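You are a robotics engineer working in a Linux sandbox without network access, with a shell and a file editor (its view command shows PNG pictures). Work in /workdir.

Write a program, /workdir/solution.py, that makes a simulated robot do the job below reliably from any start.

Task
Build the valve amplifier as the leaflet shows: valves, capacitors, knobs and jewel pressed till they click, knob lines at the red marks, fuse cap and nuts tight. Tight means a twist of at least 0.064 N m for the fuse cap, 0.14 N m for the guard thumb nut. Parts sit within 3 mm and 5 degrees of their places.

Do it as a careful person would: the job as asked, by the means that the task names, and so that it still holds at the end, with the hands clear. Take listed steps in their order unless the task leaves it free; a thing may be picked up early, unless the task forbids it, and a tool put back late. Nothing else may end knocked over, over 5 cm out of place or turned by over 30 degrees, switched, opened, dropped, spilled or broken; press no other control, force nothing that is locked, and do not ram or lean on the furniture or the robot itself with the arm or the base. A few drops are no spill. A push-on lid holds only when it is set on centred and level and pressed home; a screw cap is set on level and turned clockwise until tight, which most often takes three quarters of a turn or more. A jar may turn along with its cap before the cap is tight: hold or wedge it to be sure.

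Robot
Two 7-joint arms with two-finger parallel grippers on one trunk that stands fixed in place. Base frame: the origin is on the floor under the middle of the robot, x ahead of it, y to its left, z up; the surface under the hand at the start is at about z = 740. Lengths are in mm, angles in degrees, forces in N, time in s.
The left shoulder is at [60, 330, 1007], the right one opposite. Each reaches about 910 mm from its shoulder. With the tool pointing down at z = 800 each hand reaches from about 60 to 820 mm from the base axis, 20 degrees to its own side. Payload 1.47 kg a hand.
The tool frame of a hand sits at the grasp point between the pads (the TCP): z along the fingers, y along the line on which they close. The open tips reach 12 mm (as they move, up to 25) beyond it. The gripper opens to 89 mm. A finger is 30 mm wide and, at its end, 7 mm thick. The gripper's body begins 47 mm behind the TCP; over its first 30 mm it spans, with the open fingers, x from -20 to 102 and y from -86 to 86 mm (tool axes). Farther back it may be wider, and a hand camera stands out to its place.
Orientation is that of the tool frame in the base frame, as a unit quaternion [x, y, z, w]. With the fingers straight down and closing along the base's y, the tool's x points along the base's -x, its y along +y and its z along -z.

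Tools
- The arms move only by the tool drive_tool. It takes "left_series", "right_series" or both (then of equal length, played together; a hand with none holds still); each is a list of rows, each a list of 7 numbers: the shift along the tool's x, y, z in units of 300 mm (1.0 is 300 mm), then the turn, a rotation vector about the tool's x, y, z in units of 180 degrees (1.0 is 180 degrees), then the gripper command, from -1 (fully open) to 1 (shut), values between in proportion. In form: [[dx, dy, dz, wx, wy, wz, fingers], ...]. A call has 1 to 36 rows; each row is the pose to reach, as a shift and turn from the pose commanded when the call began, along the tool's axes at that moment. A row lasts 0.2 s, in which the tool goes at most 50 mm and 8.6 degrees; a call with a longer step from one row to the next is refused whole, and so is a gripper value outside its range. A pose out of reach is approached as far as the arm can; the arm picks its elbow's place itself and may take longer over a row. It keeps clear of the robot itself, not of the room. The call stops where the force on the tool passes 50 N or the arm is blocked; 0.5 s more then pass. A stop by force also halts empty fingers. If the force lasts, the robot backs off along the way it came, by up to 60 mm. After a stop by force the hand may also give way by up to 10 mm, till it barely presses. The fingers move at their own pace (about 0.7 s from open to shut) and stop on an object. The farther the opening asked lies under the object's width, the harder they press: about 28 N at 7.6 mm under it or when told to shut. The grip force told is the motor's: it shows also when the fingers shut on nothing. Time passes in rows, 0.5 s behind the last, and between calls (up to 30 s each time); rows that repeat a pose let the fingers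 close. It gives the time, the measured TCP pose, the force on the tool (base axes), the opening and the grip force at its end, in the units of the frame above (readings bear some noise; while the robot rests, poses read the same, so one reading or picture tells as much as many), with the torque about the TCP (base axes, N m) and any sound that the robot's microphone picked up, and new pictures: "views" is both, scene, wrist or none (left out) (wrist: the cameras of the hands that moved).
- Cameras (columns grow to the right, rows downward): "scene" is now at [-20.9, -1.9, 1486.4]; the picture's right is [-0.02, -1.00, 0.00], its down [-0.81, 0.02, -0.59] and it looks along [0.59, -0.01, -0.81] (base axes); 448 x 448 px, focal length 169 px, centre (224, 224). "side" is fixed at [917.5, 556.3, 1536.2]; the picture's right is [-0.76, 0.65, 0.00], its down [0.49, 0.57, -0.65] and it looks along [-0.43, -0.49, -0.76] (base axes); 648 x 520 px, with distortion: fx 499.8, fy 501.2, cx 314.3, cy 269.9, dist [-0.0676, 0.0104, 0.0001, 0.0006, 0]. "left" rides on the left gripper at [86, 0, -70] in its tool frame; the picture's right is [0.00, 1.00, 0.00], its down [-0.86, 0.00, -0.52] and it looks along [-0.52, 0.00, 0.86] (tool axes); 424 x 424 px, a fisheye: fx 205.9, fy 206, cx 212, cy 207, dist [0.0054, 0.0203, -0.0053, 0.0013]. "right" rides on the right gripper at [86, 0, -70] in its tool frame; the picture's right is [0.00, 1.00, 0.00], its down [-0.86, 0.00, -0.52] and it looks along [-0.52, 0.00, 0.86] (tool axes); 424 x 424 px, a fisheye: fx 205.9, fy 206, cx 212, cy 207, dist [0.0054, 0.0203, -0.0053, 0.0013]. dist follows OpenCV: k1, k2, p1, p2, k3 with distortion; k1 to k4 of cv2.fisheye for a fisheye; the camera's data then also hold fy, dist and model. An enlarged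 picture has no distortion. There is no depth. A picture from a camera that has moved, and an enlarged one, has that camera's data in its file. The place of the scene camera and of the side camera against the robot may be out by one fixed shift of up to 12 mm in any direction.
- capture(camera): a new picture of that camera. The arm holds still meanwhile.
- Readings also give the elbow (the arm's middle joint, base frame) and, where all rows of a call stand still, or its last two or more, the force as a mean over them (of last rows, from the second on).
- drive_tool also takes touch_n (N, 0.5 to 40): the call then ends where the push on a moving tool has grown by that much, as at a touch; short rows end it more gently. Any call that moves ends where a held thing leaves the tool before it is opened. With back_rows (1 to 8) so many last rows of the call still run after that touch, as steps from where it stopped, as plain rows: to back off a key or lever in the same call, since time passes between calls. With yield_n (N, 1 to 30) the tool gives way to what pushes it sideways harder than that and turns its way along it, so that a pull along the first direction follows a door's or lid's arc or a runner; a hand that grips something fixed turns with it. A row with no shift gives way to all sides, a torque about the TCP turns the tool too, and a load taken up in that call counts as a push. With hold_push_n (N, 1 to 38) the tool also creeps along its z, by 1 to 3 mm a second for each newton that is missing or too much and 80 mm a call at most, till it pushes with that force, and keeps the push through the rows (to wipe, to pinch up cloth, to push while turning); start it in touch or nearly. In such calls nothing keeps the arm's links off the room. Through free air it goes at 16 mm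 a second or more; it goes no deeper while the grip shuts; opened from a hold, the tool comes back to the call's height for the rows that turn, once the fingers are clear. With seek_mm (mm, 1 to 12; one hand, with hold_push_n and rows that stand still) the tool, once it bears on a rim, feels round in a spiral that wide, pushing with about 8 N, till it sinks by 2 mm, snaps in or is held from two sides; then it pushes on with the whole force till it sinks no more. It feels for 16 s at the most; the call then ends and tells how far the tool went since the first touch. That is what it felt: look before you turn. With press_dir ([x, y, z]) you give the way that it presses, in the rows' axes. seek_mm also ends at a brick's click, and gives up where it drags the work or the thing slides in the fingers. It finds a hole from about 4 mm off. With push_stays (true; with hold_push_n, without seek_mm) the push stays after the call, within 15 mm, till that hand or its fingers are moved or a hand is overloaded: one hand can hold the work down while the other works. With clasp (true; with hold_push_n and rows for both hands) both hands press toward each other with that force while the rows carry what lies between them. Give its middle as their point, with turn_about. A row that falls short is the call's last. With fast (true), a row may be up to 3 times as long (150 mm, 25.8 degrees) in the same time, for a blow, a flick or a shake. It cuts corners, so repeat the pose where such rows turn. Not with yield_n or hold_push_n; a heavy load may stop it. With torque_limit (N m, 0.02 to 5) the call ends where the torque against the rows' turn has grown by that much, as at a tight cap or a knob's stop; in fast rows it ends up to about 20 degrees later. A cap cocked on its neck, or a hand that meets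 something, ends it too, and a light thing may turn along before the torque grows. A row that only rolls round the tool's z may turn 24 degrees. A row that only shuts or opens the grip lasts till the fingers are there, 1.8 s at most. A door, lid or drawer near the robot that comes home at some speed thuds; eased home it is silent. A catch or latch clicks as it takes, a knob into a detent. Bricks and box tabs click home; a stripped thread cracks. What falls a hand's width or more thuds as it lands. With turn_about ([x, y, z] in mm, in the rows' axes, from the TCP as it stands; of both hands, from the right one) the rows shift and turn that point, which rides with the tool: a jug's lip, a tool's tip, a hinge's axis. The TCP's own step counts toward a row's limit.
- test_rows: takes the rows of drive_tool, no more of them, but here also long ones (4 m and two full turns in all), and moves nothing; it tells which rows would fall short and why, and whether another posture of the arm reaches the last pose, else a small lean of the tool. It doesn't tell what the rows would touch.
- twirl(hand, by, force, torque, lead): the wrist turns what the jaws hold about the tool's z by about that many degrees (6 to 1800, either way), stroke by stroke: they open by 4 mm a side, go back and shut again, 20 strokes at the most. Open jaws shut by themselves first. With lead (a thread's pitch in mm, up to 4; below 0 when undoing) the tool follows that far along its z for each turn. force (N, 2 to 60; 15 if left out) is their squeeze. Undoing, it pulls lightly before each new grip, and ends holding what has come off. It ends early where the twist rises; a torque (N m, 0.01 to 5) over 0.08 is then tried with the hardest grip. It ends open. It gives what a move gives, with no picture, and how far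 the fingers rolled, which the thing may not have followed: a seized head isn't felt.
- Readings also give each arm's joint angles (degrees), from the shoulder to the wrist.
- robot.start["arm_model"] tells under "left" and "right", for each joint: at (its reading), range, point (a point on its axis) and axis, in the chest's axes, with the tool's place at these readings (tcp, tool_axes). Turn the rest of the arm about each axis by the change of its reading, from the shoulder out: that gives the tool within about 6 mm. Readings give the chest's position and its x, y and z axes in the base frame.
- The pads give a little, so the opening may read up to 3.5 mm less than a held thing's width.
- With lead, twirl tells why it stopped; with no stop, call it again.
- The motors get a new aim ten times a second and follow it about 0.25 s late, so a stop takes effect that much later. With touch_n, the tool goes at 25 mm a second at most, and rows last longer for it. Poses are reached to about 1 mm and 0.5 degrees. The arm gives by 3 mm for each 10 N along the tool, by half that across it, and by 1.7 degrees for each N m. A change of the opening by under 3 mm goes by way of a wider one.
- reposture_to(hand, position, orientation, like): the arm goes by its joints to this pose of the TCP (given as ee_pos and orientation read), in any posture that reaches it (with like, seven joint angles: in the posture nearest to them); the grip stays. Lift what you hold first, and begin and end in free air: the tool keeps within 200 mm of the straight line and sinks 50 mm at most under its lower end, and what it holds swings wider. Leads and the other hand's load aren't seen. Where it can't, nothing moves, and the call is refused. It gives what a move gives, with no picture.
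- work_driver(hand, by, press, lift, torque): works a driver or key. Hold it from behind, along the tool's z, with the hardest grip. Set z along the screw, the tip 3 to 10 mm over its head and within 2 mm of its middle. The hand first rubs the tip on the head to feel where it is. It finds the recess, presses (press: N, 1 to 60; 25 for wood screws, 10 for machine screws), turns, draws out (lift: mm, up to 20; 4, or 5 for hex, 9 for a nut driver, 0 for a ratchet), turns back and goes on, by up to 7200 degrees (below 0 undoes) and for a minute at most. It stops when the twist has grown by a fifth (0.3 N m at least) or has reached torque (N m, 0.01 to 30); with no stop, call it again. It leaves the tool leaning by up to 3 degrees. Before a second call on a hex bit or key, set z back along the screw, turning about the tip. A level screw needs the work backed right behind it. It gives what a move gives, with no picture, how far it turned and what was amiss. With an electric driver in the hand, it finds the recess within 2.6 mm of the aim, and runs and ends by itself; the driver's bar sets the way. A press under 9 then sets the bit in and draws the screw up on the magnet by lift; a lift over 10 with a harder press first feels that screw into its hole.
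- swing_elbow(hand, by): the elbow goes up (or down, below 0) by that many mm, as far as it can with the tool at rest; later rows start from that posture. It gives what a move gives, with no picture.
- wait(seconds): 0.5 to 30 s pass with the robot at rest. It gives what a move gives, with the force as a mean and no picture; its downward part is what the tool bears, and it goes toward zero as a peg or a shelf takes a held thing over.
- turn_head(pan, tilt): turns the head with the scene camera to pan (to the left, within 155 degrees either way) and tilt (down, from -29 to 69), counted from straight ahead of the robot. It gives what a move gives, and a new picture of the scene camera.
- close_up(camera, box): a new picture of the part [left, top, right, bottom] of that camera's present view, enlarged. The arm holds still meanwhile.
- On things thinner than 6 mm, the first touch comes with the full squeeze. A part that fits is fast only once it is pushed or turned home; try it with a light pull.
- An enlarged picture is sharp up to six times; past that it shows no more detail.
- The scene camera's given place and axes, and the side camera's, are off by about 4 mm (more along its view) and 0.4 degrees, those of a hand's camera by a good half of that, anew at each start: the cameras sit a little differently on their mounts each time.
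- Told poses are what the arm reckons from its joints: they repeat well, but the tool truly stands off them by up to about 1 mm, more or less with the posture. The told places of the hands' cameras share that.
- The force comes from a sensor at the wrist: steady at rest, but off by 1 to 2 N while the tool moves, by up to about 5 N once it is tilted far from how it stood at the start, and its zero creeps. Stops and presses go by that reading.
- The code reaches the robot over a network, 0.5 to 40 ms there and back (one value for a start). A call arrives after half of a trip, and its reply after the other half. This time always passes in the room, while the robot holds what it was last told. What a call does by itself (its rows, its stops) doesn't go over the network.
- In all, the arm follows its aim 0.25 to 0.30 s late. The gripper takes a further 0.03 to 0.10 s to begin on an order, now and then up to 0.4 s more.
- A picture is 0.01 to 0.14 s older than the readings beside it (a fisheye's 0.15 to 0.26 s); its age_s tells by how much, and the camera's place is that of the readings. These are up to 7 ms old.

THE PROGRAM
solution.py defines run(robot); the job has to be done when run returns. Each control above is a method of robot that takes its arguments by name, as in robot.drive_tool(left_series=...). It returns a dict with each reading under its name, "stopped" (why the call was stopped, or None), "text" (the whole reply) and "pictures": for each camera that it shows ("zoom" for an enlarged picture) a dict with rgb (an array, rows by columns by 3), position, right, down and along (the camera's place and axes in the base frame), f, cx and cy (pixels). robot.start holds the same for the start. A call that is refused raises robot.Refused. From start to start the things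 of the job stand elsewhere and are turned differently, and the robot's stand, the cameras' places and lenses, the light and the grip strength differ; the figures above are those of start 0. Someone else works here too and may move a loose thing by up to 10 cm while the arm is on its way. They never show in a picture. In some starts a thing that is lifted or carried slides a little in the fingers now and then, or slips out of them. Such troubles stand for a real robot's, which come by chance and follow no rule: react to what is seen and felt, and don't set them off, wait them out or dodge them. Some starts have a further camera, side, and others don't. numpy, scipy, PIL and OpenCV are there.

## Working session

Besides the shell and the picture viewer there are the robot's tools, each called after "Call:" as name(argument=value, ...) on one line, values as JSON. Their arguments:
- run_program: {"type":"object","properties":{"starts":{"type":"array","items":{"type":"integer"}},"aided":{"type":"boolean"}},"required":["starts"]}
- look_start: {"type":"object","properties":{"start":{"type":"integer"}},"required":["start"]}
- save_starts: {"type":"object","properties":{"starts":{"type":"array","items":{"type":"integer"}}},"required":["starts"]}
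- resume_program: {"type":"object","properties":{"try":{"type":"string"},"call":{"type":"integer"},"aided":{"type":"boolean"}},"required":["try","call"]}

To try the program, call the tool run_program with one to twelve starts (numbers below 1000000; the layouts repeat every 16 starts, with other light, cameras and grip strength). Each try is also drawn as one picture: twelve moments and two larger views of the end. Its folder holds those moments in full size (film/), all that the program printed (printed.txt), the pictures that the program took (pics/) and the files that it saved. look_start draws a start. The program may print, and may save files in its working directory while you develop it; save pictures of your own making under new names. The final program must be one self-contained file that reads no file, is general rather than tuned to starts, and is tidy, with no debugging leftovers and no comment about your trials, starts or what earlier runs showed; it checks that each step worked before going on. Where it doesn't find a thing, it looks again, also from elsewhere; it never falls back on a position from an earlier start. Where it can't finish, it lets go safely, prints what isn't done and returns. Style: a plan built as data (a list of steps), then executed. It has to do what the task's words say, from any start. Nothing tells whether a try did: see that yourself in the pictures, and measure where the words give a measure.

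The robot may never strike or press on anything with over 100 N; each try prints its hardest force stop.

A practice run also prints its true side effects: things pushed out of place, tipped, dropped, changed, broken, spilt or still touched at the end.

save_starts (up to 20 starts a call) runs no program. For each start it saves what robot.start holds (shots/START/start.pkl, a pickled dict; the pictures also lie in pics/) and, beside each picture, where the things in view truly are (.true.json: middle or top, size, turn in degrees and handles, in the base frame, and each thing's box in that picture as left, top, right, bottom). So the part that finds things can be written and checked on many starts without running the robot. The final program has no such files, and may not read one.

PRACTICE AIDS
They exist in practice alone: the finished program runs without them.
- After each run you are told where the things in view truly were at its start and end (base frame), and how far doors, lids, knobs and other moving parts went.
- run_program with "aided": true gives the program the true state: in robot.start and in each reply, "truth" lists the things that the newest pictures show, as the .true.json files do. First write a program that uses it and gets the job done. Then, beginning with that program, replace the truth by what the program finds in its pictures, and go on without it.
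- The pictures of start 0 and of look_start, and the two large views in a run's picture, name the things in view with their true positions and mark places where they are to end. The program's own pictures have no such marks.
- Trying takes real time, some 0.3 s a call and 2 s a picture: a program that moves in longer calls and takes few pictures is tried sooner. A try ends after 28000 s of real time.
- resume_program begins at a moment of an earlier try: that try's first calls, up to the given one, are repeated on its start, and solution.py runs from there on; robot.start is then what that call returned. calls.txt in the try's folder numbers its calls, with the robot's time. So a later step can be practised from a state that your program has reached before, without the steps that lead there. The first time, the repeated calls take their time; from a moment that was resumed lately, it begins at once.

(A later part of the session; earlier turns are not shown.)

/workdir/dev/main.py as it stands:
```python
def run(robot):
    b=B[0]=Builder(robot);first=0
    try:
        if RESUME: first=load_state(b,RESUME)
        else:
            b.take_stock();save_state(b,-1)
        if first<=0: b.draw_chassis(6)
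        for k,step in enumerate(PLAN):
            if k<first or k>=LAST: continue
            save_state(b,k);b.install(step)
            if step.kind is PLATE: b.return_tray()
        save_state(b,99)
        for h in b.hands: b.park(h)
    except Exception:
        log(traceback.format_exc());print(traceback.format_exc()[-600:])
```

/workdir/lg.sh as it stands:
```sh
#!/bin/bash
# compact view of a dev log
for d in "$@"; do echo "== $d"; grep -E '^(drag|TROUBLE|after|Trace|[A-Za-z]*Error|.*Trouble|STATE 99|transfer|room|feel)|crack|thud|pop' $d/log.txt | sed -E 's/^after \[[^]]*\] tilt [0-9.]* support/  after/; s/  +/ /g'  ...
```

Call:
run_program(starts=[17,20,27,28], aided=true)

```text
start 17: the program ran to its end; ended at 764 s after 609 calls; force stops 0; side effects: none; picture: runs/018_start17/film.png
truly, at the start (base frame, mm): amplifier chassis middle [545.0, 20.0, 815.0], turned -90.0 degrees; guard plate middle [650.0, 335.0, 757.0], turned -90.0 degrees; transformer cover middle [778.0, 318.0, 765.0], turned -94.0 degrees; fuse middle [492.0, 250.0, 762.0], turned -90.0 degrees; spacer sleeve middle [570.0, 310.0, 788.0], turned -90.0 degrees; spacer sleeve middle [570.0, 250.0, 788.0], turned -90.0 degrees; fuse cap middle [533.0, 351.0, 757.0], turned 106.0 degrees; guard thumb nut middle [364.0, 404.0, 747.0], turned -171.0 degrees; guard thumb nut middle [413.0, 363.0, 747.0], turned 151.0 degrees; large valve middle [767.0, -287.0, 776.0], turned 131.0 degrees; small valve middle [565.0, -148.0, 752.0], turned 30.0 degrees; capacitor middle [609.0, -377.0, 773.0], turned 149.0 degrees; pointer knob middle [499.0, -221.0, 755.0], turned -61.0 degrees; large valve middle [641.0, -294.0, 782.0], turned -131.0 degrees; small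 valve middle [588.0, -327.0, 773.0], turned -117.0 degrees; capacitor middle [665.0, -354.0, 773.0], turned -64.0 degrees
truly, at the end (base frame, mm): amplifier chassis middle [523.0, 20.0, 815.0], turned -92.0 degrees; guard plate middle [650.0, 335.0, 757.0], turned -90.0 degrees; transformer cover middle [583.0, 19.0, 814.0], turned -92.0 degrees; fuse middle [451.0, -79.0, 805.0], turned -166.0 degrees; spacer sleeve middle [570.0, 310.0, 788.0], turned -90.0 degrees; spacer sleeve middle [570.0, 250.0, 788.0], turned -90.0 degrees; fuse cap middle [451.0, -78.0, 814.0], turned -16.0 degrees; guard thumb nut middle [364.0, 404.0, 747.0], turned -171.0 degrees; guard thumb nut middle [413.0, 363.0, 747.0], turned 151.0 degrees; large valve middle [507.0, -2.0, 826.0], turned -93.0 degrees; small valve middle [512.0, 84.0, 817.0], turned -93.0 degrees; capacitor middle [586.0, 96.0, 818.0], turned -78.0 degrees; pointer knob middle [499.0, -221.0, 755.0], turned -61.0 degrees; large valve middle [510.0, 42.0, 826.0], turned -91.0 degrees; small valve middle [506.0, -44.0, 817.0], turned -91.0 degrees; capacitor middle [581.0, -60.0, 818.0], turned -96.0 degrees
fuse cap: the fuse cap does not get tight
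n.py", line 258, in rise
    self.move(goal)
    ~~~~~~~~~^^^^^^
  File "solution.py", line 225, in move
    return self.drive(steps + [way] * rest, **options)
           ~~~~~~~~~~^^^^^^^^^^^^^^^^^^^^^^^^^^^^^^^^^
  File "solution.py", line 217, in drive
    return self.call('drive_tool', **{self.side + '_series': rows}, **options)['stopped']
           ~~~~~~~~~^^^^^^^^^^^^^^^^^^^^^^^^^^^^^^^^^^^^^^^^^^^^^^^^^^^^^^^^^^
  File "solution.py", line 194, in call
    raise Trouble(f'the {self.load.kind.name} slipped out of the fingers')
<run_path>.Trouble: the fuse cap slipped out of the fingers

start 20: the program ran to its end; ended at 913 s after 768 calls; force stops 0; side effects: none; picture: runs/018_start20/film.png
truly, at the start (base frame, mm): amplifier chassis middle [557.0, -19.0, 815.0], turned -26.0 degrees; guard plate middle [800.0, 285.0, 757.0], turned -90.0 degrees; transformer cover middle [712.0, 360.0, 771.0], turned -90.0 degrees; spacer sleeve middle [720.0, 260.0, 788.0], turned -90.0 degrees; spacer sleeve middle [720.0, 200.0, 788.0], turned -90.0 degrees; fuse cap middle [540.0, 260.0, 751.0], turned -19.0 degrees; guard thumb nut middle [589.0, 497.0, 747.0], turned 76.0 degrees; guard thumb nut middle [450.0, 384.0, 747.0], turned 41.0 degrees; large valve middle [794.0, -95.0, 776.0], turned -137.0 degrees; small valve middle [688.0, -242.0, 773.0], turned -71.0 degrees; capacitor middle [725.0, -410.0, 774.0], turned -87.0 degrees; pointer knob middle [645.0, -270.0, 755.0], turned -57.0 degrees; large valve middle [937.0, -312.0, 776.0], turned 4.0 degrees; small valve middle [720.0, -340.0, 773.0], turned -32.0 degrees; capacitor middle [896.0, -408.0, 767.0], turned -25.0 degrees; pointer knob middle [672.0, -322.0, 755.0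], turned 16.0 degrees
truly, at the end (base frame, mm): amplifier chassis middle [473.0, -48.0, 815.0], turned -19.0 degrees; guard plate middle [800.0, 285.0, 757.0], turned -90.0 degrees; transformer cover middle [493.0, 9.0, 814.0], turned -19.0 degrees; spacer sleeve middle [720.0, 260.0, 788.0], turned -90.0 degrees; spacer sleeve middle [720.0, 200.0, 788.0], turned -90.0 degrees; fuse cap middle [540.0, 260.0, 751.0], turned -19.0 degrees; guard thumb nut middle [589.0, 497.0, 747.0], turned 76.0 degrees; guard thumb nut middle [450.0, 384.0, 747.0], turned 41.0 degrees; large valve middle [448.0, -53.0, 825.0], turned -17.0 degrees; small valve middle [408.0, -40.0, 816.0], turned -24.0 degrees; capacitor middle [419.0, 34.0, 818.0], turned -151.0 degrees; pointer knob middle [645.0, -270.0, 755.0], turned -57.0 degrees; large valve middle [937.0, -312.0, 776.0], turned 4.0 degrees; small valve middle [720.0, -340.0, 773.0], turned -32.0 degrees; capacitor middle [566.0, -16.0, 818.0], turned -43.0 degrees; pointer knob middle [672.0, -322.0, 755.0], turned 16.0 degrees
large valve: the large valve is not where it was seen
large valve: the large valve is not where it was seen
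large valve: the large valve is not where it was seen
large valve: the large valve is not where it was seen
large valve: the large valve is not where it was seen
large valve: the large valve is not where it was seen
large valve: the large valve is not where it was seen
large valve: the large valve is not where it was seen
large valve: the large valve is not where it was seen
large valve: there is no way to take the large valve
Traceback (most recent call last):
  File "solution.py", line 1601, in run
    save_state(b,k);b.install(step)
                    ~~~~~~~~~^^^^^^
  File "solution.py", line 1552, in install
    raise Trouble(f'the {step.kind.name} could not be fitted')
<run_path>.Trouble: the large valve could not be fitted

start 27: the program ran to its end; ended at 387 s after 300 calls; force stops 0; side effects: va can is still touched; picture: runs/018_start27/film.png
truly, at the start (base frame, mm): amplifier chassis middle [668.0, 101.0, 815.0], turned 174.0 degrees; guard plate middle [848.0, 380.0, 757.0], turned -88.0 degrees; transformer cover middle [743.0, 459.0, 771.0], turned -115.0 degrees; fuse middle [693.0, 289.0, 762.0], turned -88.0 degrees; spacer sleeve middle [769.0, 352.0, 788.0], turned -88.0 degrees; spacer sleeve middle [771.0, 292.0, 788.0], turned -88.0 degrees; fuse cap middle [721.0, 317.0, 757.0], turned -85.0 degrees; guard thumb nut middle [559.0, 538.0, 747.0], turned -39.0 degrees; guard thumb nut middle [574.0, 484.0, 747.0], turned 41.0 degrees; large valve middle [829.0, -147.0, 782.0], turned -68.0 degrees; small valve middle [734.0, -118.0, 773.0], turned -122.0 degrees; capacitor middle [751.0, -264.0, 773.0], turned -48.0 degrees; pointer knob middle [663.0, -123.0, 755.0], turned -98.0 degrees; large valve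 middle [914.0, -163.0, 776.0], turned -180.0 degrees; small valve middle [754.0, -216.0, 773.0], turned -38.0 degrees; capacitor middle [838.0, -262.0, 773.0], turned -30.0 degrees
truly, at the end (base frame, mm): amplifier chassis middle [560.0, 47.0, 815.0], turned 159.0 degrees; guard plate middle [848.0, 380.0, 757.0], turned -88.0 degrees; transformer cover middle [743.0, 459.0, 771.0], turned -115.0 degrees; fuse middle [693.0, 289.0, 762.0], turned -88.0 degrees; spacer sleeve middle [769.0, 352.0, 788.0], turned -88.0 degrees; spacer sleeve middle [771.0, 292.0, 788.0], turned -88.0 degrees; fuse cap middle [721.0, 317.0, 757.0], turned -85.0 degrees; guard thumb nut middle [559.0, 538.0, 747.0], turned -39.0 degrees; guard thumb nut middle [574.0, 484.0, 747.0], turned 41.0 degrees; large valve middle [829.0, -147.0, 782.0], turned -68.0 degrees; small valve middle [734.0, -118.0, 773.0], turned -122.0 degrees; capacitor middle [611.0, -37.0, 818.0], turned 21.0 degrees; pointer knob middle [663.0, -123.0, 755.0], turned -98.0 degrees; large valve middle [914.0, -163.0, 776.0], turned -180.0 degrees; small valve middle [754.0, -216.0, 773.0], turned -38.0 degrees; capacitor middle [483.0, -160.0, 972.0], turned -63.0 degrees
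capacitor: the capacitor does not go into its seat
capacitor: the capacitor is not where it was seen
capacitor: the right arm refused a move: it found no way there; nothing moved
^^^^^^^^^^^^^^^^^^^^^^^^^^^^^^^^^^^^^^^^^^^^^^^^^^^
              orientation=Rotation.from_matrix(goal[:3, :3]).as_quat().tolist(),
              ^^^^^^^^^^^^^^^^^^^^^^^^^^^^^^^^^^^^^^^^^^^^^^^^^^^^^^^^^^^^^^^^^^
              like=[float(swing), 0, 0, 100, 0, 90, float(self.sign * self.roll(goal))])
              ^^^^^^^^^^^^^^^^^^^^^^^^^^^^^^^^^^^^^^^^^^^^^^^^^^^^^^^^^^^^^^^^^^^^^^^^^^
  File "solution.py", line 189, in call
    raise Trouble(f'the {self.side} arm refused a move: {refusal}') from refusal
<run_path>.Trouble: the right arm refused a move: it found no way there; nothing moved

start 28: the program ran to its end; ended at 1275 s after 987 calls; force stops 0; side effects: none; picture: runs/018_start28/film.png
truly, at the start (base frame, mm): amplifier chassis middle [591.0, 1.0, 815.0], turned 158.0 degrees; guard plate middle [750.0, 335.0, 757.0], turned -90.0 degrees; transformer cover middle [662.0, 410.0, 771.0], turned -90.0 degrees; fuse middle [592.0, 250.0, 762.0], turned -90.0 degrees; spacer sleeve middle [670.0, 310.0, 788.0], turned -90.0 degrees; spacer sleeve middle [670.0, 250.0, 788.0], turned -90.0 degrees; fuse cap middle [531.0, 330.0, 751.0], turned -144.0 degrees; guard thumb nut middle [809.0, 501.0, 747.0], turned 142.0 degrees; guard thumb nut middle [605.0, 418.0, 753.0], turned 12.0 degrees; large valve middle [800.0, -125.0, 776.0], turned -35.0 degrees; small valve middle [629.0, -227.0, 773.0], turned 128.0 degrees; capacitor middle [690.0, -373.0, 758.0], turned -99.0 degrees; pointer knob middle [584.0, -237.0, 755.0], turned 7.0 degrees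; large valve middle [819.0, -282.0, 754.0], turned -76.0 degrees; small valve middle [650.0, -280.0, 773.0], turned -36.0 degrees; capacitor middle [888.0, -336.0, 752.0], turned 76.0 degrees
truly, at the end (base frame, mm): amplifier chassis middle [549.0, 52.0, 815.0], turned 142.0 degrees; guard plate middle [750.0, 335.0, 757.0], turned -90.0 degrees; transformer cover middle [512.0, 5.0, 814.0], turned -38.0 degrees; fuse middle [514.0, 169.0, 805.0], turned -129.0 degrees; spacer sleeve middle [670.0, 310.0, 788.0], turned -90.0 degrees; spacer sleeve middle [670.0, 250.0, 788.0], turned -90.0 degrees; fuse cap middle [514.0, 169.0, 814.0], turned 121.0 degrees; guard thumb nut middle [809.0, 501.0, 747.0], turned 142.0 degrees; guard thumb nut middle [605.0, 418.0, 753.0], turned 12.0 degrees; large valve middle [577.0, 51.0, 826.0], turned 143.0 degrees; small valve middle [609.0, 25.0, 817.0], turned 142.0 degrees; capacitor middle [574.0, -41.0, 818.0], turned -59.0 degrees; pointer knob middle [584.0, -238.0, 755.0], turned 6.0 degrees; large valve middle [541.0, 78.0, 825.0], turned 142.0 degrees; small valve middle [508.0, 103.0, 817.0], turned 143.0 degrees; capacitor middle [451.0, 54.0, 818.0], turned -102.0 degrees
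large valve: the large valve does not go home
large valve: the large valve does not go home
large valve: the large valve slipped out of the fingers
large valve: the fingers shut to 0.0 mm instead of 28 mm
large valve: the large valve is not where it was seen
small valve: the small valve does not go into its seat
small valve: the small valve does not go home
fuse cap: the fuse cap does not get tight
n.py", line 258, in rise
    self.move(goal)
    ~~~~~~~~~^^^^^^
  File "solution.py", line 225, in move
    return self.drive(steps + [way] * rest, **options)
           ~~~~~~~~~~^^^^^^^^^^^^^^^^^^^^^^^^^^^^^^^^^
  File "solution.py", line 217, in drive
    return self.call('drive_tool', **{self.side + '_series': rows}, **options)['stopped']
           ~~~~~~~~~^^^^^^^^^^^^^^^^^^^^^^^^^^^^^^^^^^^^^^^^^^^^^^^^^^^^^^^^^^
  File "solution.py", line 194, in call
    raise Trouble(f'the {self.load.kind.name} slipped out of the fingers')
<run_path>.Trouble: the fuse cap slipped out of the fingers
```

```bash
cd /workdir; ./lg.sh runs/018_start17 runs/018_start27 | grep -v '^feel' | head -70; grep -A45 '^room' runs/018_start17/log.txt | cut -c1-230 | head -60
```

```text
== runs/018_start17
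drag left [604.96 20.16 825.59] 66 [-10 20 0]
transfer capacitor right True 5.6 lean 0 0 [595.31 109.83 790. ]
 after 0.63 TRUTH [-78.18 59.5 78. ] foot 50.0 tilt 0 yaw 13
transfer capacitor right True 4.0 lean 0 0 [597.8 -47.15 790. ]
 after 0.60 TRUTH [78.37 60.29 78. ] foot 50.0 tilt 0 yaw -4
transfer transformer cover left True 9.8 lean 0 0 [596.57 31.35 789. ]
 after 0.75 TRUTH [-0.14 60.57 74. ] foot 49.0 tilt 0 yaw 0
transfer small valve left False 10.7 lean 0 90 [370.82 -69.63 750.5 ]
transfer small valve left False 13.6 lean 40 50 [351. 66. 740.]
transfer small valve right True 4.4 lean 0 0 [523.41 94.68 789. ]
 after 0.48 marks 0.69 -4.3 TRUTH [-64.44 -13.97 77. ] foot 49.0 tilt 1 yaw -1
transfer large valve right True 7.9 lean 0 0 [524.56 51.59 789. ]
 after 0.54 marks 0.45 6.5 TRUTH [-21.91 -13.61 85. ] foot 49.0 tilt 1 yaw 0
transfer large valve right True 8.7 lean 0 0 [525.24 8.11 789. ]
 after 0.57 marks 0.46 3.6 TRUTH [ 22.2 -14.05 86. ] foot 50.0 tilt 0 yaw -1
transfer small valve right True 10.7 lean 0 0 [525.68 -33.76 789. ]
 after 0.41 marks 0.33 10.5 TRUTH [ 64.25 -13.2 77. ] foot 50.0 tilt 1 yaw 1
transfer fuse left True 3.2 lean 0 0 [467.69 -70.52 789. ]
 after 0.30 TRUTH [100.76 -70.47 65. ] foot 49.0 tilt 0 yaw -75
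transfer fuse cap left True 4.6 lean 0 0 [468.46 -70.23 803. ]
room 110 10
TROUBLE the fuse cap does not get tight
Traceback (most recent call last):
<run_path>.Trouble: the fuse cap does not get tight
Traceback (most recent call last):
<run_path>.Trouble: the fuse cap slipped out of the fingers
== runs/018_start27
drag left [661.59 40.8 825.59] 66 [-130 -70 0]
transfer capacitor right True 4.5 lean 0 0 [615.32 -37.35 790. ]
 after 0.60 TRUTH [-77.49 60.67 78. ] foot 50.0 tilt 0 yaw -138
drag left [542.63 -9.3 828.41] 52 [-10 0 0]
transfer capacitor right True 9.5 lean 20 20 [467.48 18.33 790. ]
TROUBLE the capacitor does not go into its seat
drag left [541.15 -9.16 828.41] 52 [-10 0 0]
TROUBLE the capacitor is not where it was seen
transfer capacitor right False 13.9 lean 40 50 [ 534. -252. 740.]
TROUBLE the right arm refused a move: it found no way there; nothing moved
Traceback (most recent call last):
Traceback (most recent call last):
<run_path>.Trouble: the right arm refused a move: it found no way there; nothing moved
Traceback (most recent call last):
Traceback (most recent call last):
<run_path>.Trouble: the right arm refused a move: it found no way there; nothing moved
room 110 10
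twist 0 0.0 67.1 [-1.8  2.8  6.2]
   #490 619.6 l drive 4 {'torque_limit': 0.06, 'hold_push_n': 3} p[468.4 -70.3 840.8] F[-0.5  2.3  4.4] M[-0.07  0.09 -0.01] w20.8 q7=-16 
twist 10 -0.02 67.1 [-0.5  2.3  4.4]
   #491 621.2 l drive 2  p[468.4 -70.3 840.7] F[ 0.3  0.9 -0.3] M[-0.13  0.06  0.02] w31.2 q7=-16 
   #492 622.5 l drive 3  p[468.3 -70.4 839.2] F[0.4 0.7 0.3] M[-0.11  0.07  0.01] w31.2 q7=39 
   #493 623.6 l drive 3  p[468.5 -70.4 838.9] F[0.4 0.2 0.1] M[-0.04  0.08  0.01] w31.2 q7=95 
   #494 624.6 l drive 2  p[467.5 -70.5 837. ] F[0.2 0.9 0. ] M[-0.14  0.04  0.01] w31.2 q7=95 
   #495 625.7 l drive 2  p[468.4 -70.5 837.3] F[-0.4  0.8  0.7] M[-0.09  0.09  0.  ] w20.8 q7=95 
twist -110 -0.012 63.6 [-0.4  0.8  0.7]
   #496 632.3 l drive 22 {'torque_limit': 0.06, 'hold_push_n': 3} p[468.5 -70.4 836.5] F[-1.   2.   4.2] M[-0.05  0.07  0.02] w20.8 q7=-16 
twist 10 0.008 62.8 [-1.   2.   4.2]
   #497 633.8 l drive 2  p[468.4 -70.4 836.5] F[ 0.4  0.4 -0.2] M[-0.05  0.06  0.01] w31.2 q7=-16 
   #498 635.1 l drive 3  p[468.5 -70.5 835.1] F[0.6 0.3 0.1] M[-0.05  0.1   0.02] w31.2 q7=39 
   #499 636.2 l drive 3  p[468.6 -70.6 834.7] F[ 0.   0.8 -0.1] M[-0.12  0.    0.02] w31.2 q7=95 
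   #500 637.2 l drive 2  p[468.2 -70.9 837.1] F[0.7 0.7 0.1] M[-0.11  0.11  0.01] w31.2 q7=95 
   #501 638.3 l drive 2  p[468.1 -70.8 837. ] F[ 0.3  1.  -0.1] M[-0.11  0.08  0.01] w20.8 q7=95 
twist -110 -0.003 63.3 [ 0.3  1.  -0.1]
   #502 643.3 l drive 22 {'torque_limit': 0.06, 'hold_push_n': 3} p[468.1 -70.3 836.4] F[0.1 1.6 2.5] M[-0.07  0.07  0.02] w20.8 q7=-16 
twist 10 0.007 62.7 [0.1 1.6 2.5]
   #503 644.4 l drive 2  p[468.1 -70.3 834.5] F[ 0.6  0.9 -0.4] M[-0.13  0.09  0.  ] w30.7 q7=-16 
   #504 645.6 l drive 3  p[467.8 -71.1 834.9] F[ 0.6  0.8 -0.2] M[-0.11  0.1   0.01] w30.7 q7=39 
   #505 646.7 l drive 3  p[467.8 -70.6 834.4] F[ 0.2  0.9 -0.2] M[-0.13  0.04  0.01] w30.7 q7=94 
   #506 647.7 l drive 2  p[468.7 -70.7 836.7] F[ 0.7  0.5 -0.3] M[-0.07  0.11  0.  ] w30.7 q7=95 
   #507 648.8 l drive 2  p[468.4 -70.4 836.7] F[-0.4  1.4  0.4] M[-0.07  0.12  0.  ] w20.8 q7=95 
twist -110 -0.01 63.0 [-0.4  1.4  0.4]
   #508 655.4 l drive 22 {'torque_limit': 0.06, 'hold_push_n': 3} p[468.3 -70.4 835.7] F[0.3 1.7 2.8] M[-0.11  0.08  0.  ] w20.8 q7=-16 
twist 10 -0.01 62.0 [0.3 1.7 2.8]
   #509 656.5 l drive 2  p[468.1 -70.4 834.6] F[0.4 0.9 0.1] M[-0.13  0.07  0.01] w30.7 q7=-16 
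   #510 657.6 l drive 3  p[468.6 -70.6 835.1] F[ 0.6  0.8 -0.1] M[-0.12  0.11  0.01] w30.7 q7=39 
   #511 659.1 l drive 3  p[468.3 -70.7 835.1] F[ 0.6  0.6 -0.1] M[-0.1   0.11  0.01] w30.7 q7=95 
   #512 660.1 l drive 2  p[468.4 -70.4 836. ] F[ 0.4  0.9 -0.4] M[-0.13  0.07  0.01] w30.7 q7=95 
   #513 661.5 l drive 2  p[468.2 -70.5 835.8] F[-0.9  0.   0.1] M[-0.15 -0.05  0.  ] w20.8 q7=95 
twist -110 -0.01 62.1 [-0.9  0.   0.1]
   #514 668.8 l drive 22 {'torque_limit': 0.06, 'hold_push_n': 3} p[468.4 -70.3 835. ] F[-3.2  2.8  3.2] M[-0.02  0.19  0.  ] w20.8 q7=-17 
twist 10 -0.01 61.3 [-3.2  2.8  3.2]
   #515 670.4 l drive 2  p[468.3 -70.3 834.9] F[ 0.3  0.5 -0.1] M[-0.08  0.05  0.01] w30.7 q7=-16 
   #516 671.5 l drive 3  p[469.1 -70.3 832.6] F[ 0.2  0.9 -0.4] M[-0.11  0.01  0.  ] w30.7 q7=39 
   #517 672.7 l drive 3  p[469.4 -69.8 832.7] F[ 0.8  0.6 -0.2] M[-0.08  0.13  0.  ] w30.7 q7=95 
   #518 673.6 l drive 2  p[468.1 -71.2 837. ] F[ 0.5  0.6 -0.4] M[-0.08  0.09  0.01] w30.7 q7=94 
   #519 674.8 l drive 2  p[468.  -71.1 836.9] F[0.3 1.3 0. ] M[-0.07  0.21 -0.01] w20.8 q7=94 
twist -110 -0.019 63.2 [0.3 1.3 0. ]
   #520 679.7 l drive 22 {'torque_limit': 0.06, 'hold_push_n': 3} p[468.1 -69.8 836.1] F[-0.6  3.9  2.2] M[-0.02  0.04  0.01] w20.8 q7=-17 
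twist 10 0.001 62.4 [-0.6  3.9  2.2]
   #521 681.3 l drive 2  p[468.1 -69.8 836.1] F[ 0.8  0.6 -0.2] M[-0.09  0.13  0.01] w30.7 q7=-17 
   #522 683.2 l drive 3  p[467.9 -71.4 833.2] F[ 0.3  0.9 -0.3] M[-0.14  0.05  0.01] w30.7 q7=39 
```

```bash
cd /workdir && ls && wc -l src/*.py dev/*.py && cat dv.sh lg.sh && cat src/a_geometry.py src/b_hand.py
```

```text
__pycache__
dev
dv.sh
lg.sh
mk.sh
mont.py
pics
runs
shots
solution.py
src
start0
tools_dump.py
v
   100 src/a_geometry.py
   185 src/b_hand.py
    58 src/c_view.py
   188 src/d_shapes.py
   121 src/e_things.py
   123 src/f_search.py
   171 src/g_bench.py
   219 src/h_grasp.py
   389 src/i_work.py
    81 dev/ba.py
    36 dev/debug.py
    26 dev/e1.py
    17 dev/e10.py
    28 dev/e2.py
    29 dev/e3.py
    30 dev/e4.py
    24 dev/e5.py
    11 dev/e6.py
    25 dev/e7.py
    32 dev/e8.py
    41 dev/e9.py
   111 dev/lib0.py
     6 dev/load.py
    15 dev/main.py
    34 dev/meas.py
    21 dev/meas2.py
    43 dev/meas3.py
    31 dev/off.py
    19 dev/t1.py
    12 dev/t2.py
    12 dev/t3.py
    22 dev/t4.py
    18 dev/t5.py
    24 dev/t6.py
    14 dev/t7.py
    14 dev/t8.py
    10 dev/t9.py
  2340 total
#!/bin/bash
# dev build: ./dv.sh [state.pkl] [last]
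cd /workdir; (cat src/[a-i]_*.py dev/debug.py; echo "RESUME='$1'; LAST=${2:-99}"; cat ${3:-dev/main.py}) > solution.py; python3 -m py_compile solution.py
#!/bin/bash
# compact view of a dev log
for d in "$@"; do echo "== $d"; grep -E '^(drag|TROUBLE|after|Trace|[A-Za-z]*Error|.*Trouble|STATE 99|transfer|room|feel)|crack|thud|pop' $d/log.txt | sed -E 's/^after \[[^]]*\] tilt [0-9.]* support/  after/; s/  +/ /g' | cut -c1-150; done
"""Builds the valve amplifier of the leaflet, part by part.

Lengths are in mm, angles in degrees, forces in N. Poses are 4 x 4 matrices in the base frame.
A part's own frame has its origin in the middle of its foot and z along its axis.
"""
import re
from dataclasses import dataclass, field
from functools import cache
from itertools import product

import cv2
import numpy as np
from scipy.linalg import block_diag
from scipy.spatial.transform import Rotation

TABLE = 740.0
UP = np.array([0.0, 0.0, 1.0])


class Trouble(Exception):
    """A step did not work."""


# ---------------------------------------------------------------- geometry

def wrap(angle):
    return (angle + 180.0) % 360.0 - 180.0


def unit(v):
    v = np.asarray(v, float)
    return v / np.maximum(np.linalg.norm(v, axis=-1, keepdims=True), 1e-9)


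def span(a, b):
    """The distance between points as seen from above."""
    return np.linalg.norm(np.subtract(a, b)[..., :2], axis=-1)


def bearing(v):
    return np.degrees(np.arctan2(v[1], v[0]))


def heading(angle):
    a = np.radians(angle)
    return np.stack([np.cos(a), np.sin(a), np.zeros_like(a, float)], -1)


def shift(x=0.0, y=0.0, z=0.0):
    pose = np.eye(4)
    pose[:3, 3] = x, y, z
    return pose


def turn(x=0.0, y=0.0, z=0.0):
    """The turn by this rotation vector."""
    pose = np.eye(4)
    pose[:3, :3] = cv2.Rodrigues(np.radians([x, y, z]))[0]
    return pose


def turn_of(pose):
    return Rotation.from_matrix(pose[:3, :3]).as_rotvec(degrees=True)


def inverse(pose):
    return np.linalg.inv(pose)


def angle_between(a, b):
    return np.linalg.norm(turn_of(inverse(a) @ b))


def apply(pose, points):
    return np.asarray(points, float) @ pose[:3, :3].T + pose[:3, 3]


def standing(x, y, z, yaw=0.0):
    return shift(x, y, z) @ turn(z=yaw)


def yaw_of(pose):
    """The bearing of a pose's x axis, also when it leans about its y axis."""
    y = pose[:3, 1]
    return bearing(np.cross(y, UP if pose[2, 2] > 0 else -UP))


def tilt_of(pose):
    return np.degrees(np.arccos(np.clip(pose[2, 2], -1, 1)))


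def corners(box):
    return np.array(list(product(box[0:2], box[2:4], box[4:6])), float)


def downward(place, yaw, lean=0.0):
    """A tool pose with the camera toward yaw and the fingers leant that way from straight down."""
    return shift(*place) @ turn(z=yaw) @ turn(x=180) @ turn(y=lean)


# ---------------------------------------------------------------- hands

OPEN = 89.0
CLEAR = TABLE + 190
CAMERA_MOUNT = shift(86, 0, -70) @ turn(y=-31.15) @ turn(z=90)
FISHEYE_F, FISHEYE_CENTRE, FISHEYE_K = 205.9, (212.0, 207.0), (0.0054, 0.0203, -0.0053, 0.0013)


def tip_reach(width):
    """How far the finger tips stand beyond the TCP at this opening."""
    return np.sqrt(55.0 ** 2 - (width / 2 - 9) ** 2) - 29.9


def gripper_boxes(width):
    """Fingers, knuckles, body and camera as boxes (x0, x1, y0, y1, z0, z1) in the tool frame."""
    tip, inner = tip_reach(width), width / 2
    finger = [(16, inner, inner + 7, tip - 10, tip), (16, inner, inner + 14, tip - 46, tip - 10),
              (14, inner, inner + 25, tip - 56, tip - 46), (10, inner, inner + 40, tip - 66, tip - 56),
              (8, inner, min(inner + 51, 86), tip - 95, tip - 66)]
    boxes = [(-x, x, *sorted((s * y0, s * y1)), z0, z1) for x, y0, y1, z0, z1 in finger for s in (-1, 1)]
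    return boxes + [(-23, 23, -52, 52, -80, -47), (-37, 37, -52, 52, -153, -80), (-60, -30, -22, 22, -120, -84),
                    (74, 110, -13, 13, -100, -66), (37, 80, -6, 6, -130, -90), (-45, 45, -45, 45, -200, -153)]


@cache
def gripper_corners(width):
    return np.concatenate([corners(box) for box in gripper_boxes(width)])


def camera_at(eye, yaw, lean):
    """The tool pose that puts the camera here."""
    pose = downward((0, 0, 0), yaw, lean)
    return shift(*(eye - apply(pose, CAMERA_MOUNT[:3, 3]))) @ pose


class Hand:
    """One arm with its gripper and camera. load is the part it holds, and grip that part's pose in the tool frame."""

    def __init__(self, robot, readings, side):
        self.robot, self.readings, self.side = robot, readings, side
        self.sign = 1 if side == 'left' else -1
        self.shoulder = np.array(robot.start['arm_model'][side]['point'][0]) + robot.start['chest position']
        self.camera = CAMERA_MOUNT.copy()
        self.opening = OPEN
        self.load = self.grip = None
        self.sounds = []

    def read(self, name):
        return np.array(self.readings[f'{self.side}_{name}'], float)

    @property
    def pose(self):
        pose = shift(*self.read('ee_pos'))
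        pose[:3, :3] = Rotation.from_quat(self.read('orientation')).as_matrix()
        return pose

    @property
    def width(self):
        return float(self.read('grip_width'))

    @property
    def force(self):
        return self.read('contact_force')

    @property
    def clicked(self):
        """Whether a part has clicked home, and not come off again, since the sounds were cleared."""
        heard = [word for line in self.sounds for word in re.findall('snap|pop', line)]
        return heard[-1:] == ['snap']

    @property
    def twist(self):
        """The torque on the tool against a clockwise turn."""
        return self.read('moment')[2]

    @property
    def dropped(self):
        return bool(self.load) and self.width < 0.5 * self.load.kind.shape.size[1]

    @property
    def held(self):
        """The pose of the load."""
        return self.pose @ self.grip

    def call(self, control, **arguments):
        try:
            reply = getattr(self.robot, control)(**arguments)
        except self.robot.Refused as refusal:
            raise Trouble(f'the {self.side} arm refused a move: {refusal}') from refusal
        self.readings.update(reply)
        self.sounds += [line for line in reply['text'].splitlines() if line.startswith('heard')]
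        log_call(self, control, arguments, reply)
        if self.dropped:
            raise Trouble(f'the {self.load.kind.name} slipped out of the fingers')
        return reply

    def wrist(self, pose):
        """Where the wrist's centre lies at this tool pose."""
        axis = pose[:3, 2]
        flange = pose[:3, 3] - 247 * axis
        out = flange - self.shoulder
        return flange - 76 * unit(out - axis * (out @ axis))

    def spare_reach(self, pose):
        return 648.5 - np.linalg.norm(self.wrist(pose) - self.shoulder)

    def roll(self, pose):
        """About what the last joint reads at this tool pose, counted counterclockwise from above."""
        axis = pose[:3, 2]
        out = pose[:3, 3] - 247 * axis - self.wrist(pose)
        return np.degrees(np.arctan2(-np.cross(out, pose[:3, 0]) @ axis, out @ pose[:3, 0]))

    def drive(self, steps, **options):
        """Plays poses given in the tool's frame. Tells why it stopped, if it did."""
        fingers = float(1 - 2 * np.clip(self.opening, 0, OPEN) / OPEN)
        rows = [[*(step[:3, 3] / 300).tolist(), *(turn_of(step) / 180).tolist(), fingers] for step in steps]
        return self.call('drive_tool', **{self.side + '_series': rows}, **options)['stopped']

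    def move(self, goal, step=40.0, rest=0, **options):
        """Goes along a straight line. Tells why it stopped, if it did."""
        way = inverse(self.pose) @ goal
        count = int(max(np.linalg.norm(way[:3, 3]) / step, np.linalg.norm(turn_of(way)) / 7.5)) + 1
        count = min(count, 36 - rest)
        steps = [shift(*way[:3, 3] * k / count) @ turn(*turn_of(way) * k / count) for k in range(1, count + 1)]
        return self.drive(steps + [way] * rest, **options)

    def go(self, goal, step=40.0, rest=0, **options):
        """Goes along a straight line through free air."""
        if self.move(goal, step, rest, **options) and np.linalg.norm((goal - self.pose)[:3, 3]) > 3:
            raise Trouble(f'the {self.side} hand was stopped on its way')

    def nudge(self, way, step=10.0, rest=0, **options):
        """Shifts the tool's aim by this much in the base frame, also while the tool bears on something."""
        return self.move(shift(*way) @ self.pose, step, rest, **options)

    def spin(self, angle, step, rest=0, **options):
        """Rolls the tool clockwise round its axis, by less than half a turn."""
        count = int(abs(angle) / step) + 1
        self.drive([turn(z=angle * min(k / count, 1)) for k in range(1, count + rest + 1)], **options)

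    def set_opening(self, opening):
        self.opening = opening
        self.drive([np.eye(4)] * 2)

    def above(self, pose):
        """This pose, lifted over all that stands on the table and drawn in till the arm reaches it."""
        lowest = apply(pose, gripper_corners(20))[:, 2].min()
        if self.load:
            lowest = min(lowest, apply(pose @ self.grip, self.load.kind.shape.surface())[:, 2].min())
        pose = shift(z=max(CLEAR - lowest, 0)) @ pose
        inward = heading(bearing(self.shoulder - pose[:3, 3]))
        poses = [shift(*inward * k) @ pose for k in range(0, 300, 3)]
        return next((near for near in poses if self.spare_reach(near) > 8), pose)

    def rise(self):
        goal = self.above(self.pose)
        if goal[2, 3] > self.pose[2, 3] + 8:
            self.move(goal)

    def travel(self, goal):
        """Goes to the place above a pose, by way of the height where nothing is in the way."""
        goal = self.above(goal)
        self.rise()
        way = inverse(self.pose) @ goal
        near = np.linalg.norm(way[:3, 3]) < 120 and np.linalg.norm(turn_of(way)) < 35
        if not near or abs(self.roll(goal) - self.roll(self.pose)) > 90:
            swing = -self.sign * bearing(self.wrist(goal) - self.shoulder)
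            self.call('reposture_to', hand=self.side, position=goal[:3, 3].tolist(),
                      orientation=Rotation.from_matrix(goal[:3, :3]).as_quat().tolist(),
                      like=[float(swing), 0, 0, 100, 0, 90, float(self.sign * self.roll(goal))])
        self.go(goal, rest=1)

    def picture(self, middle, radius):
        """An enlarged picture of the ball of this radius round a point."""
        pose = self.pose
        ray = apply(inverse(pose @ self.camera), middle)
        off_axis = np.arccos(ray[2] / np.linalg.norm(ray))
        bent = off_axis * (1 + sum(k * off_axis ** (2 * n + 2) for n, k in enumerate(FISHEYE_K)))
        half = np.clip(FISHEYE_F * np.arctan(radius / np.linalg.norm(ray)), 35, 150)
        centre = np.clip(FISHEYE_CENTRE + FISHEYE_F * bent * unit(ray[:2]), half, 424 - half)
        reply = self.robot.close_up(camera=self.side, box=[round(v) for v in (*(centre - half), *(centre + half))])
        log_picture(self, reply, pose)
        return View(self, reply['pictures']['zoom'], pose, self.width)
```

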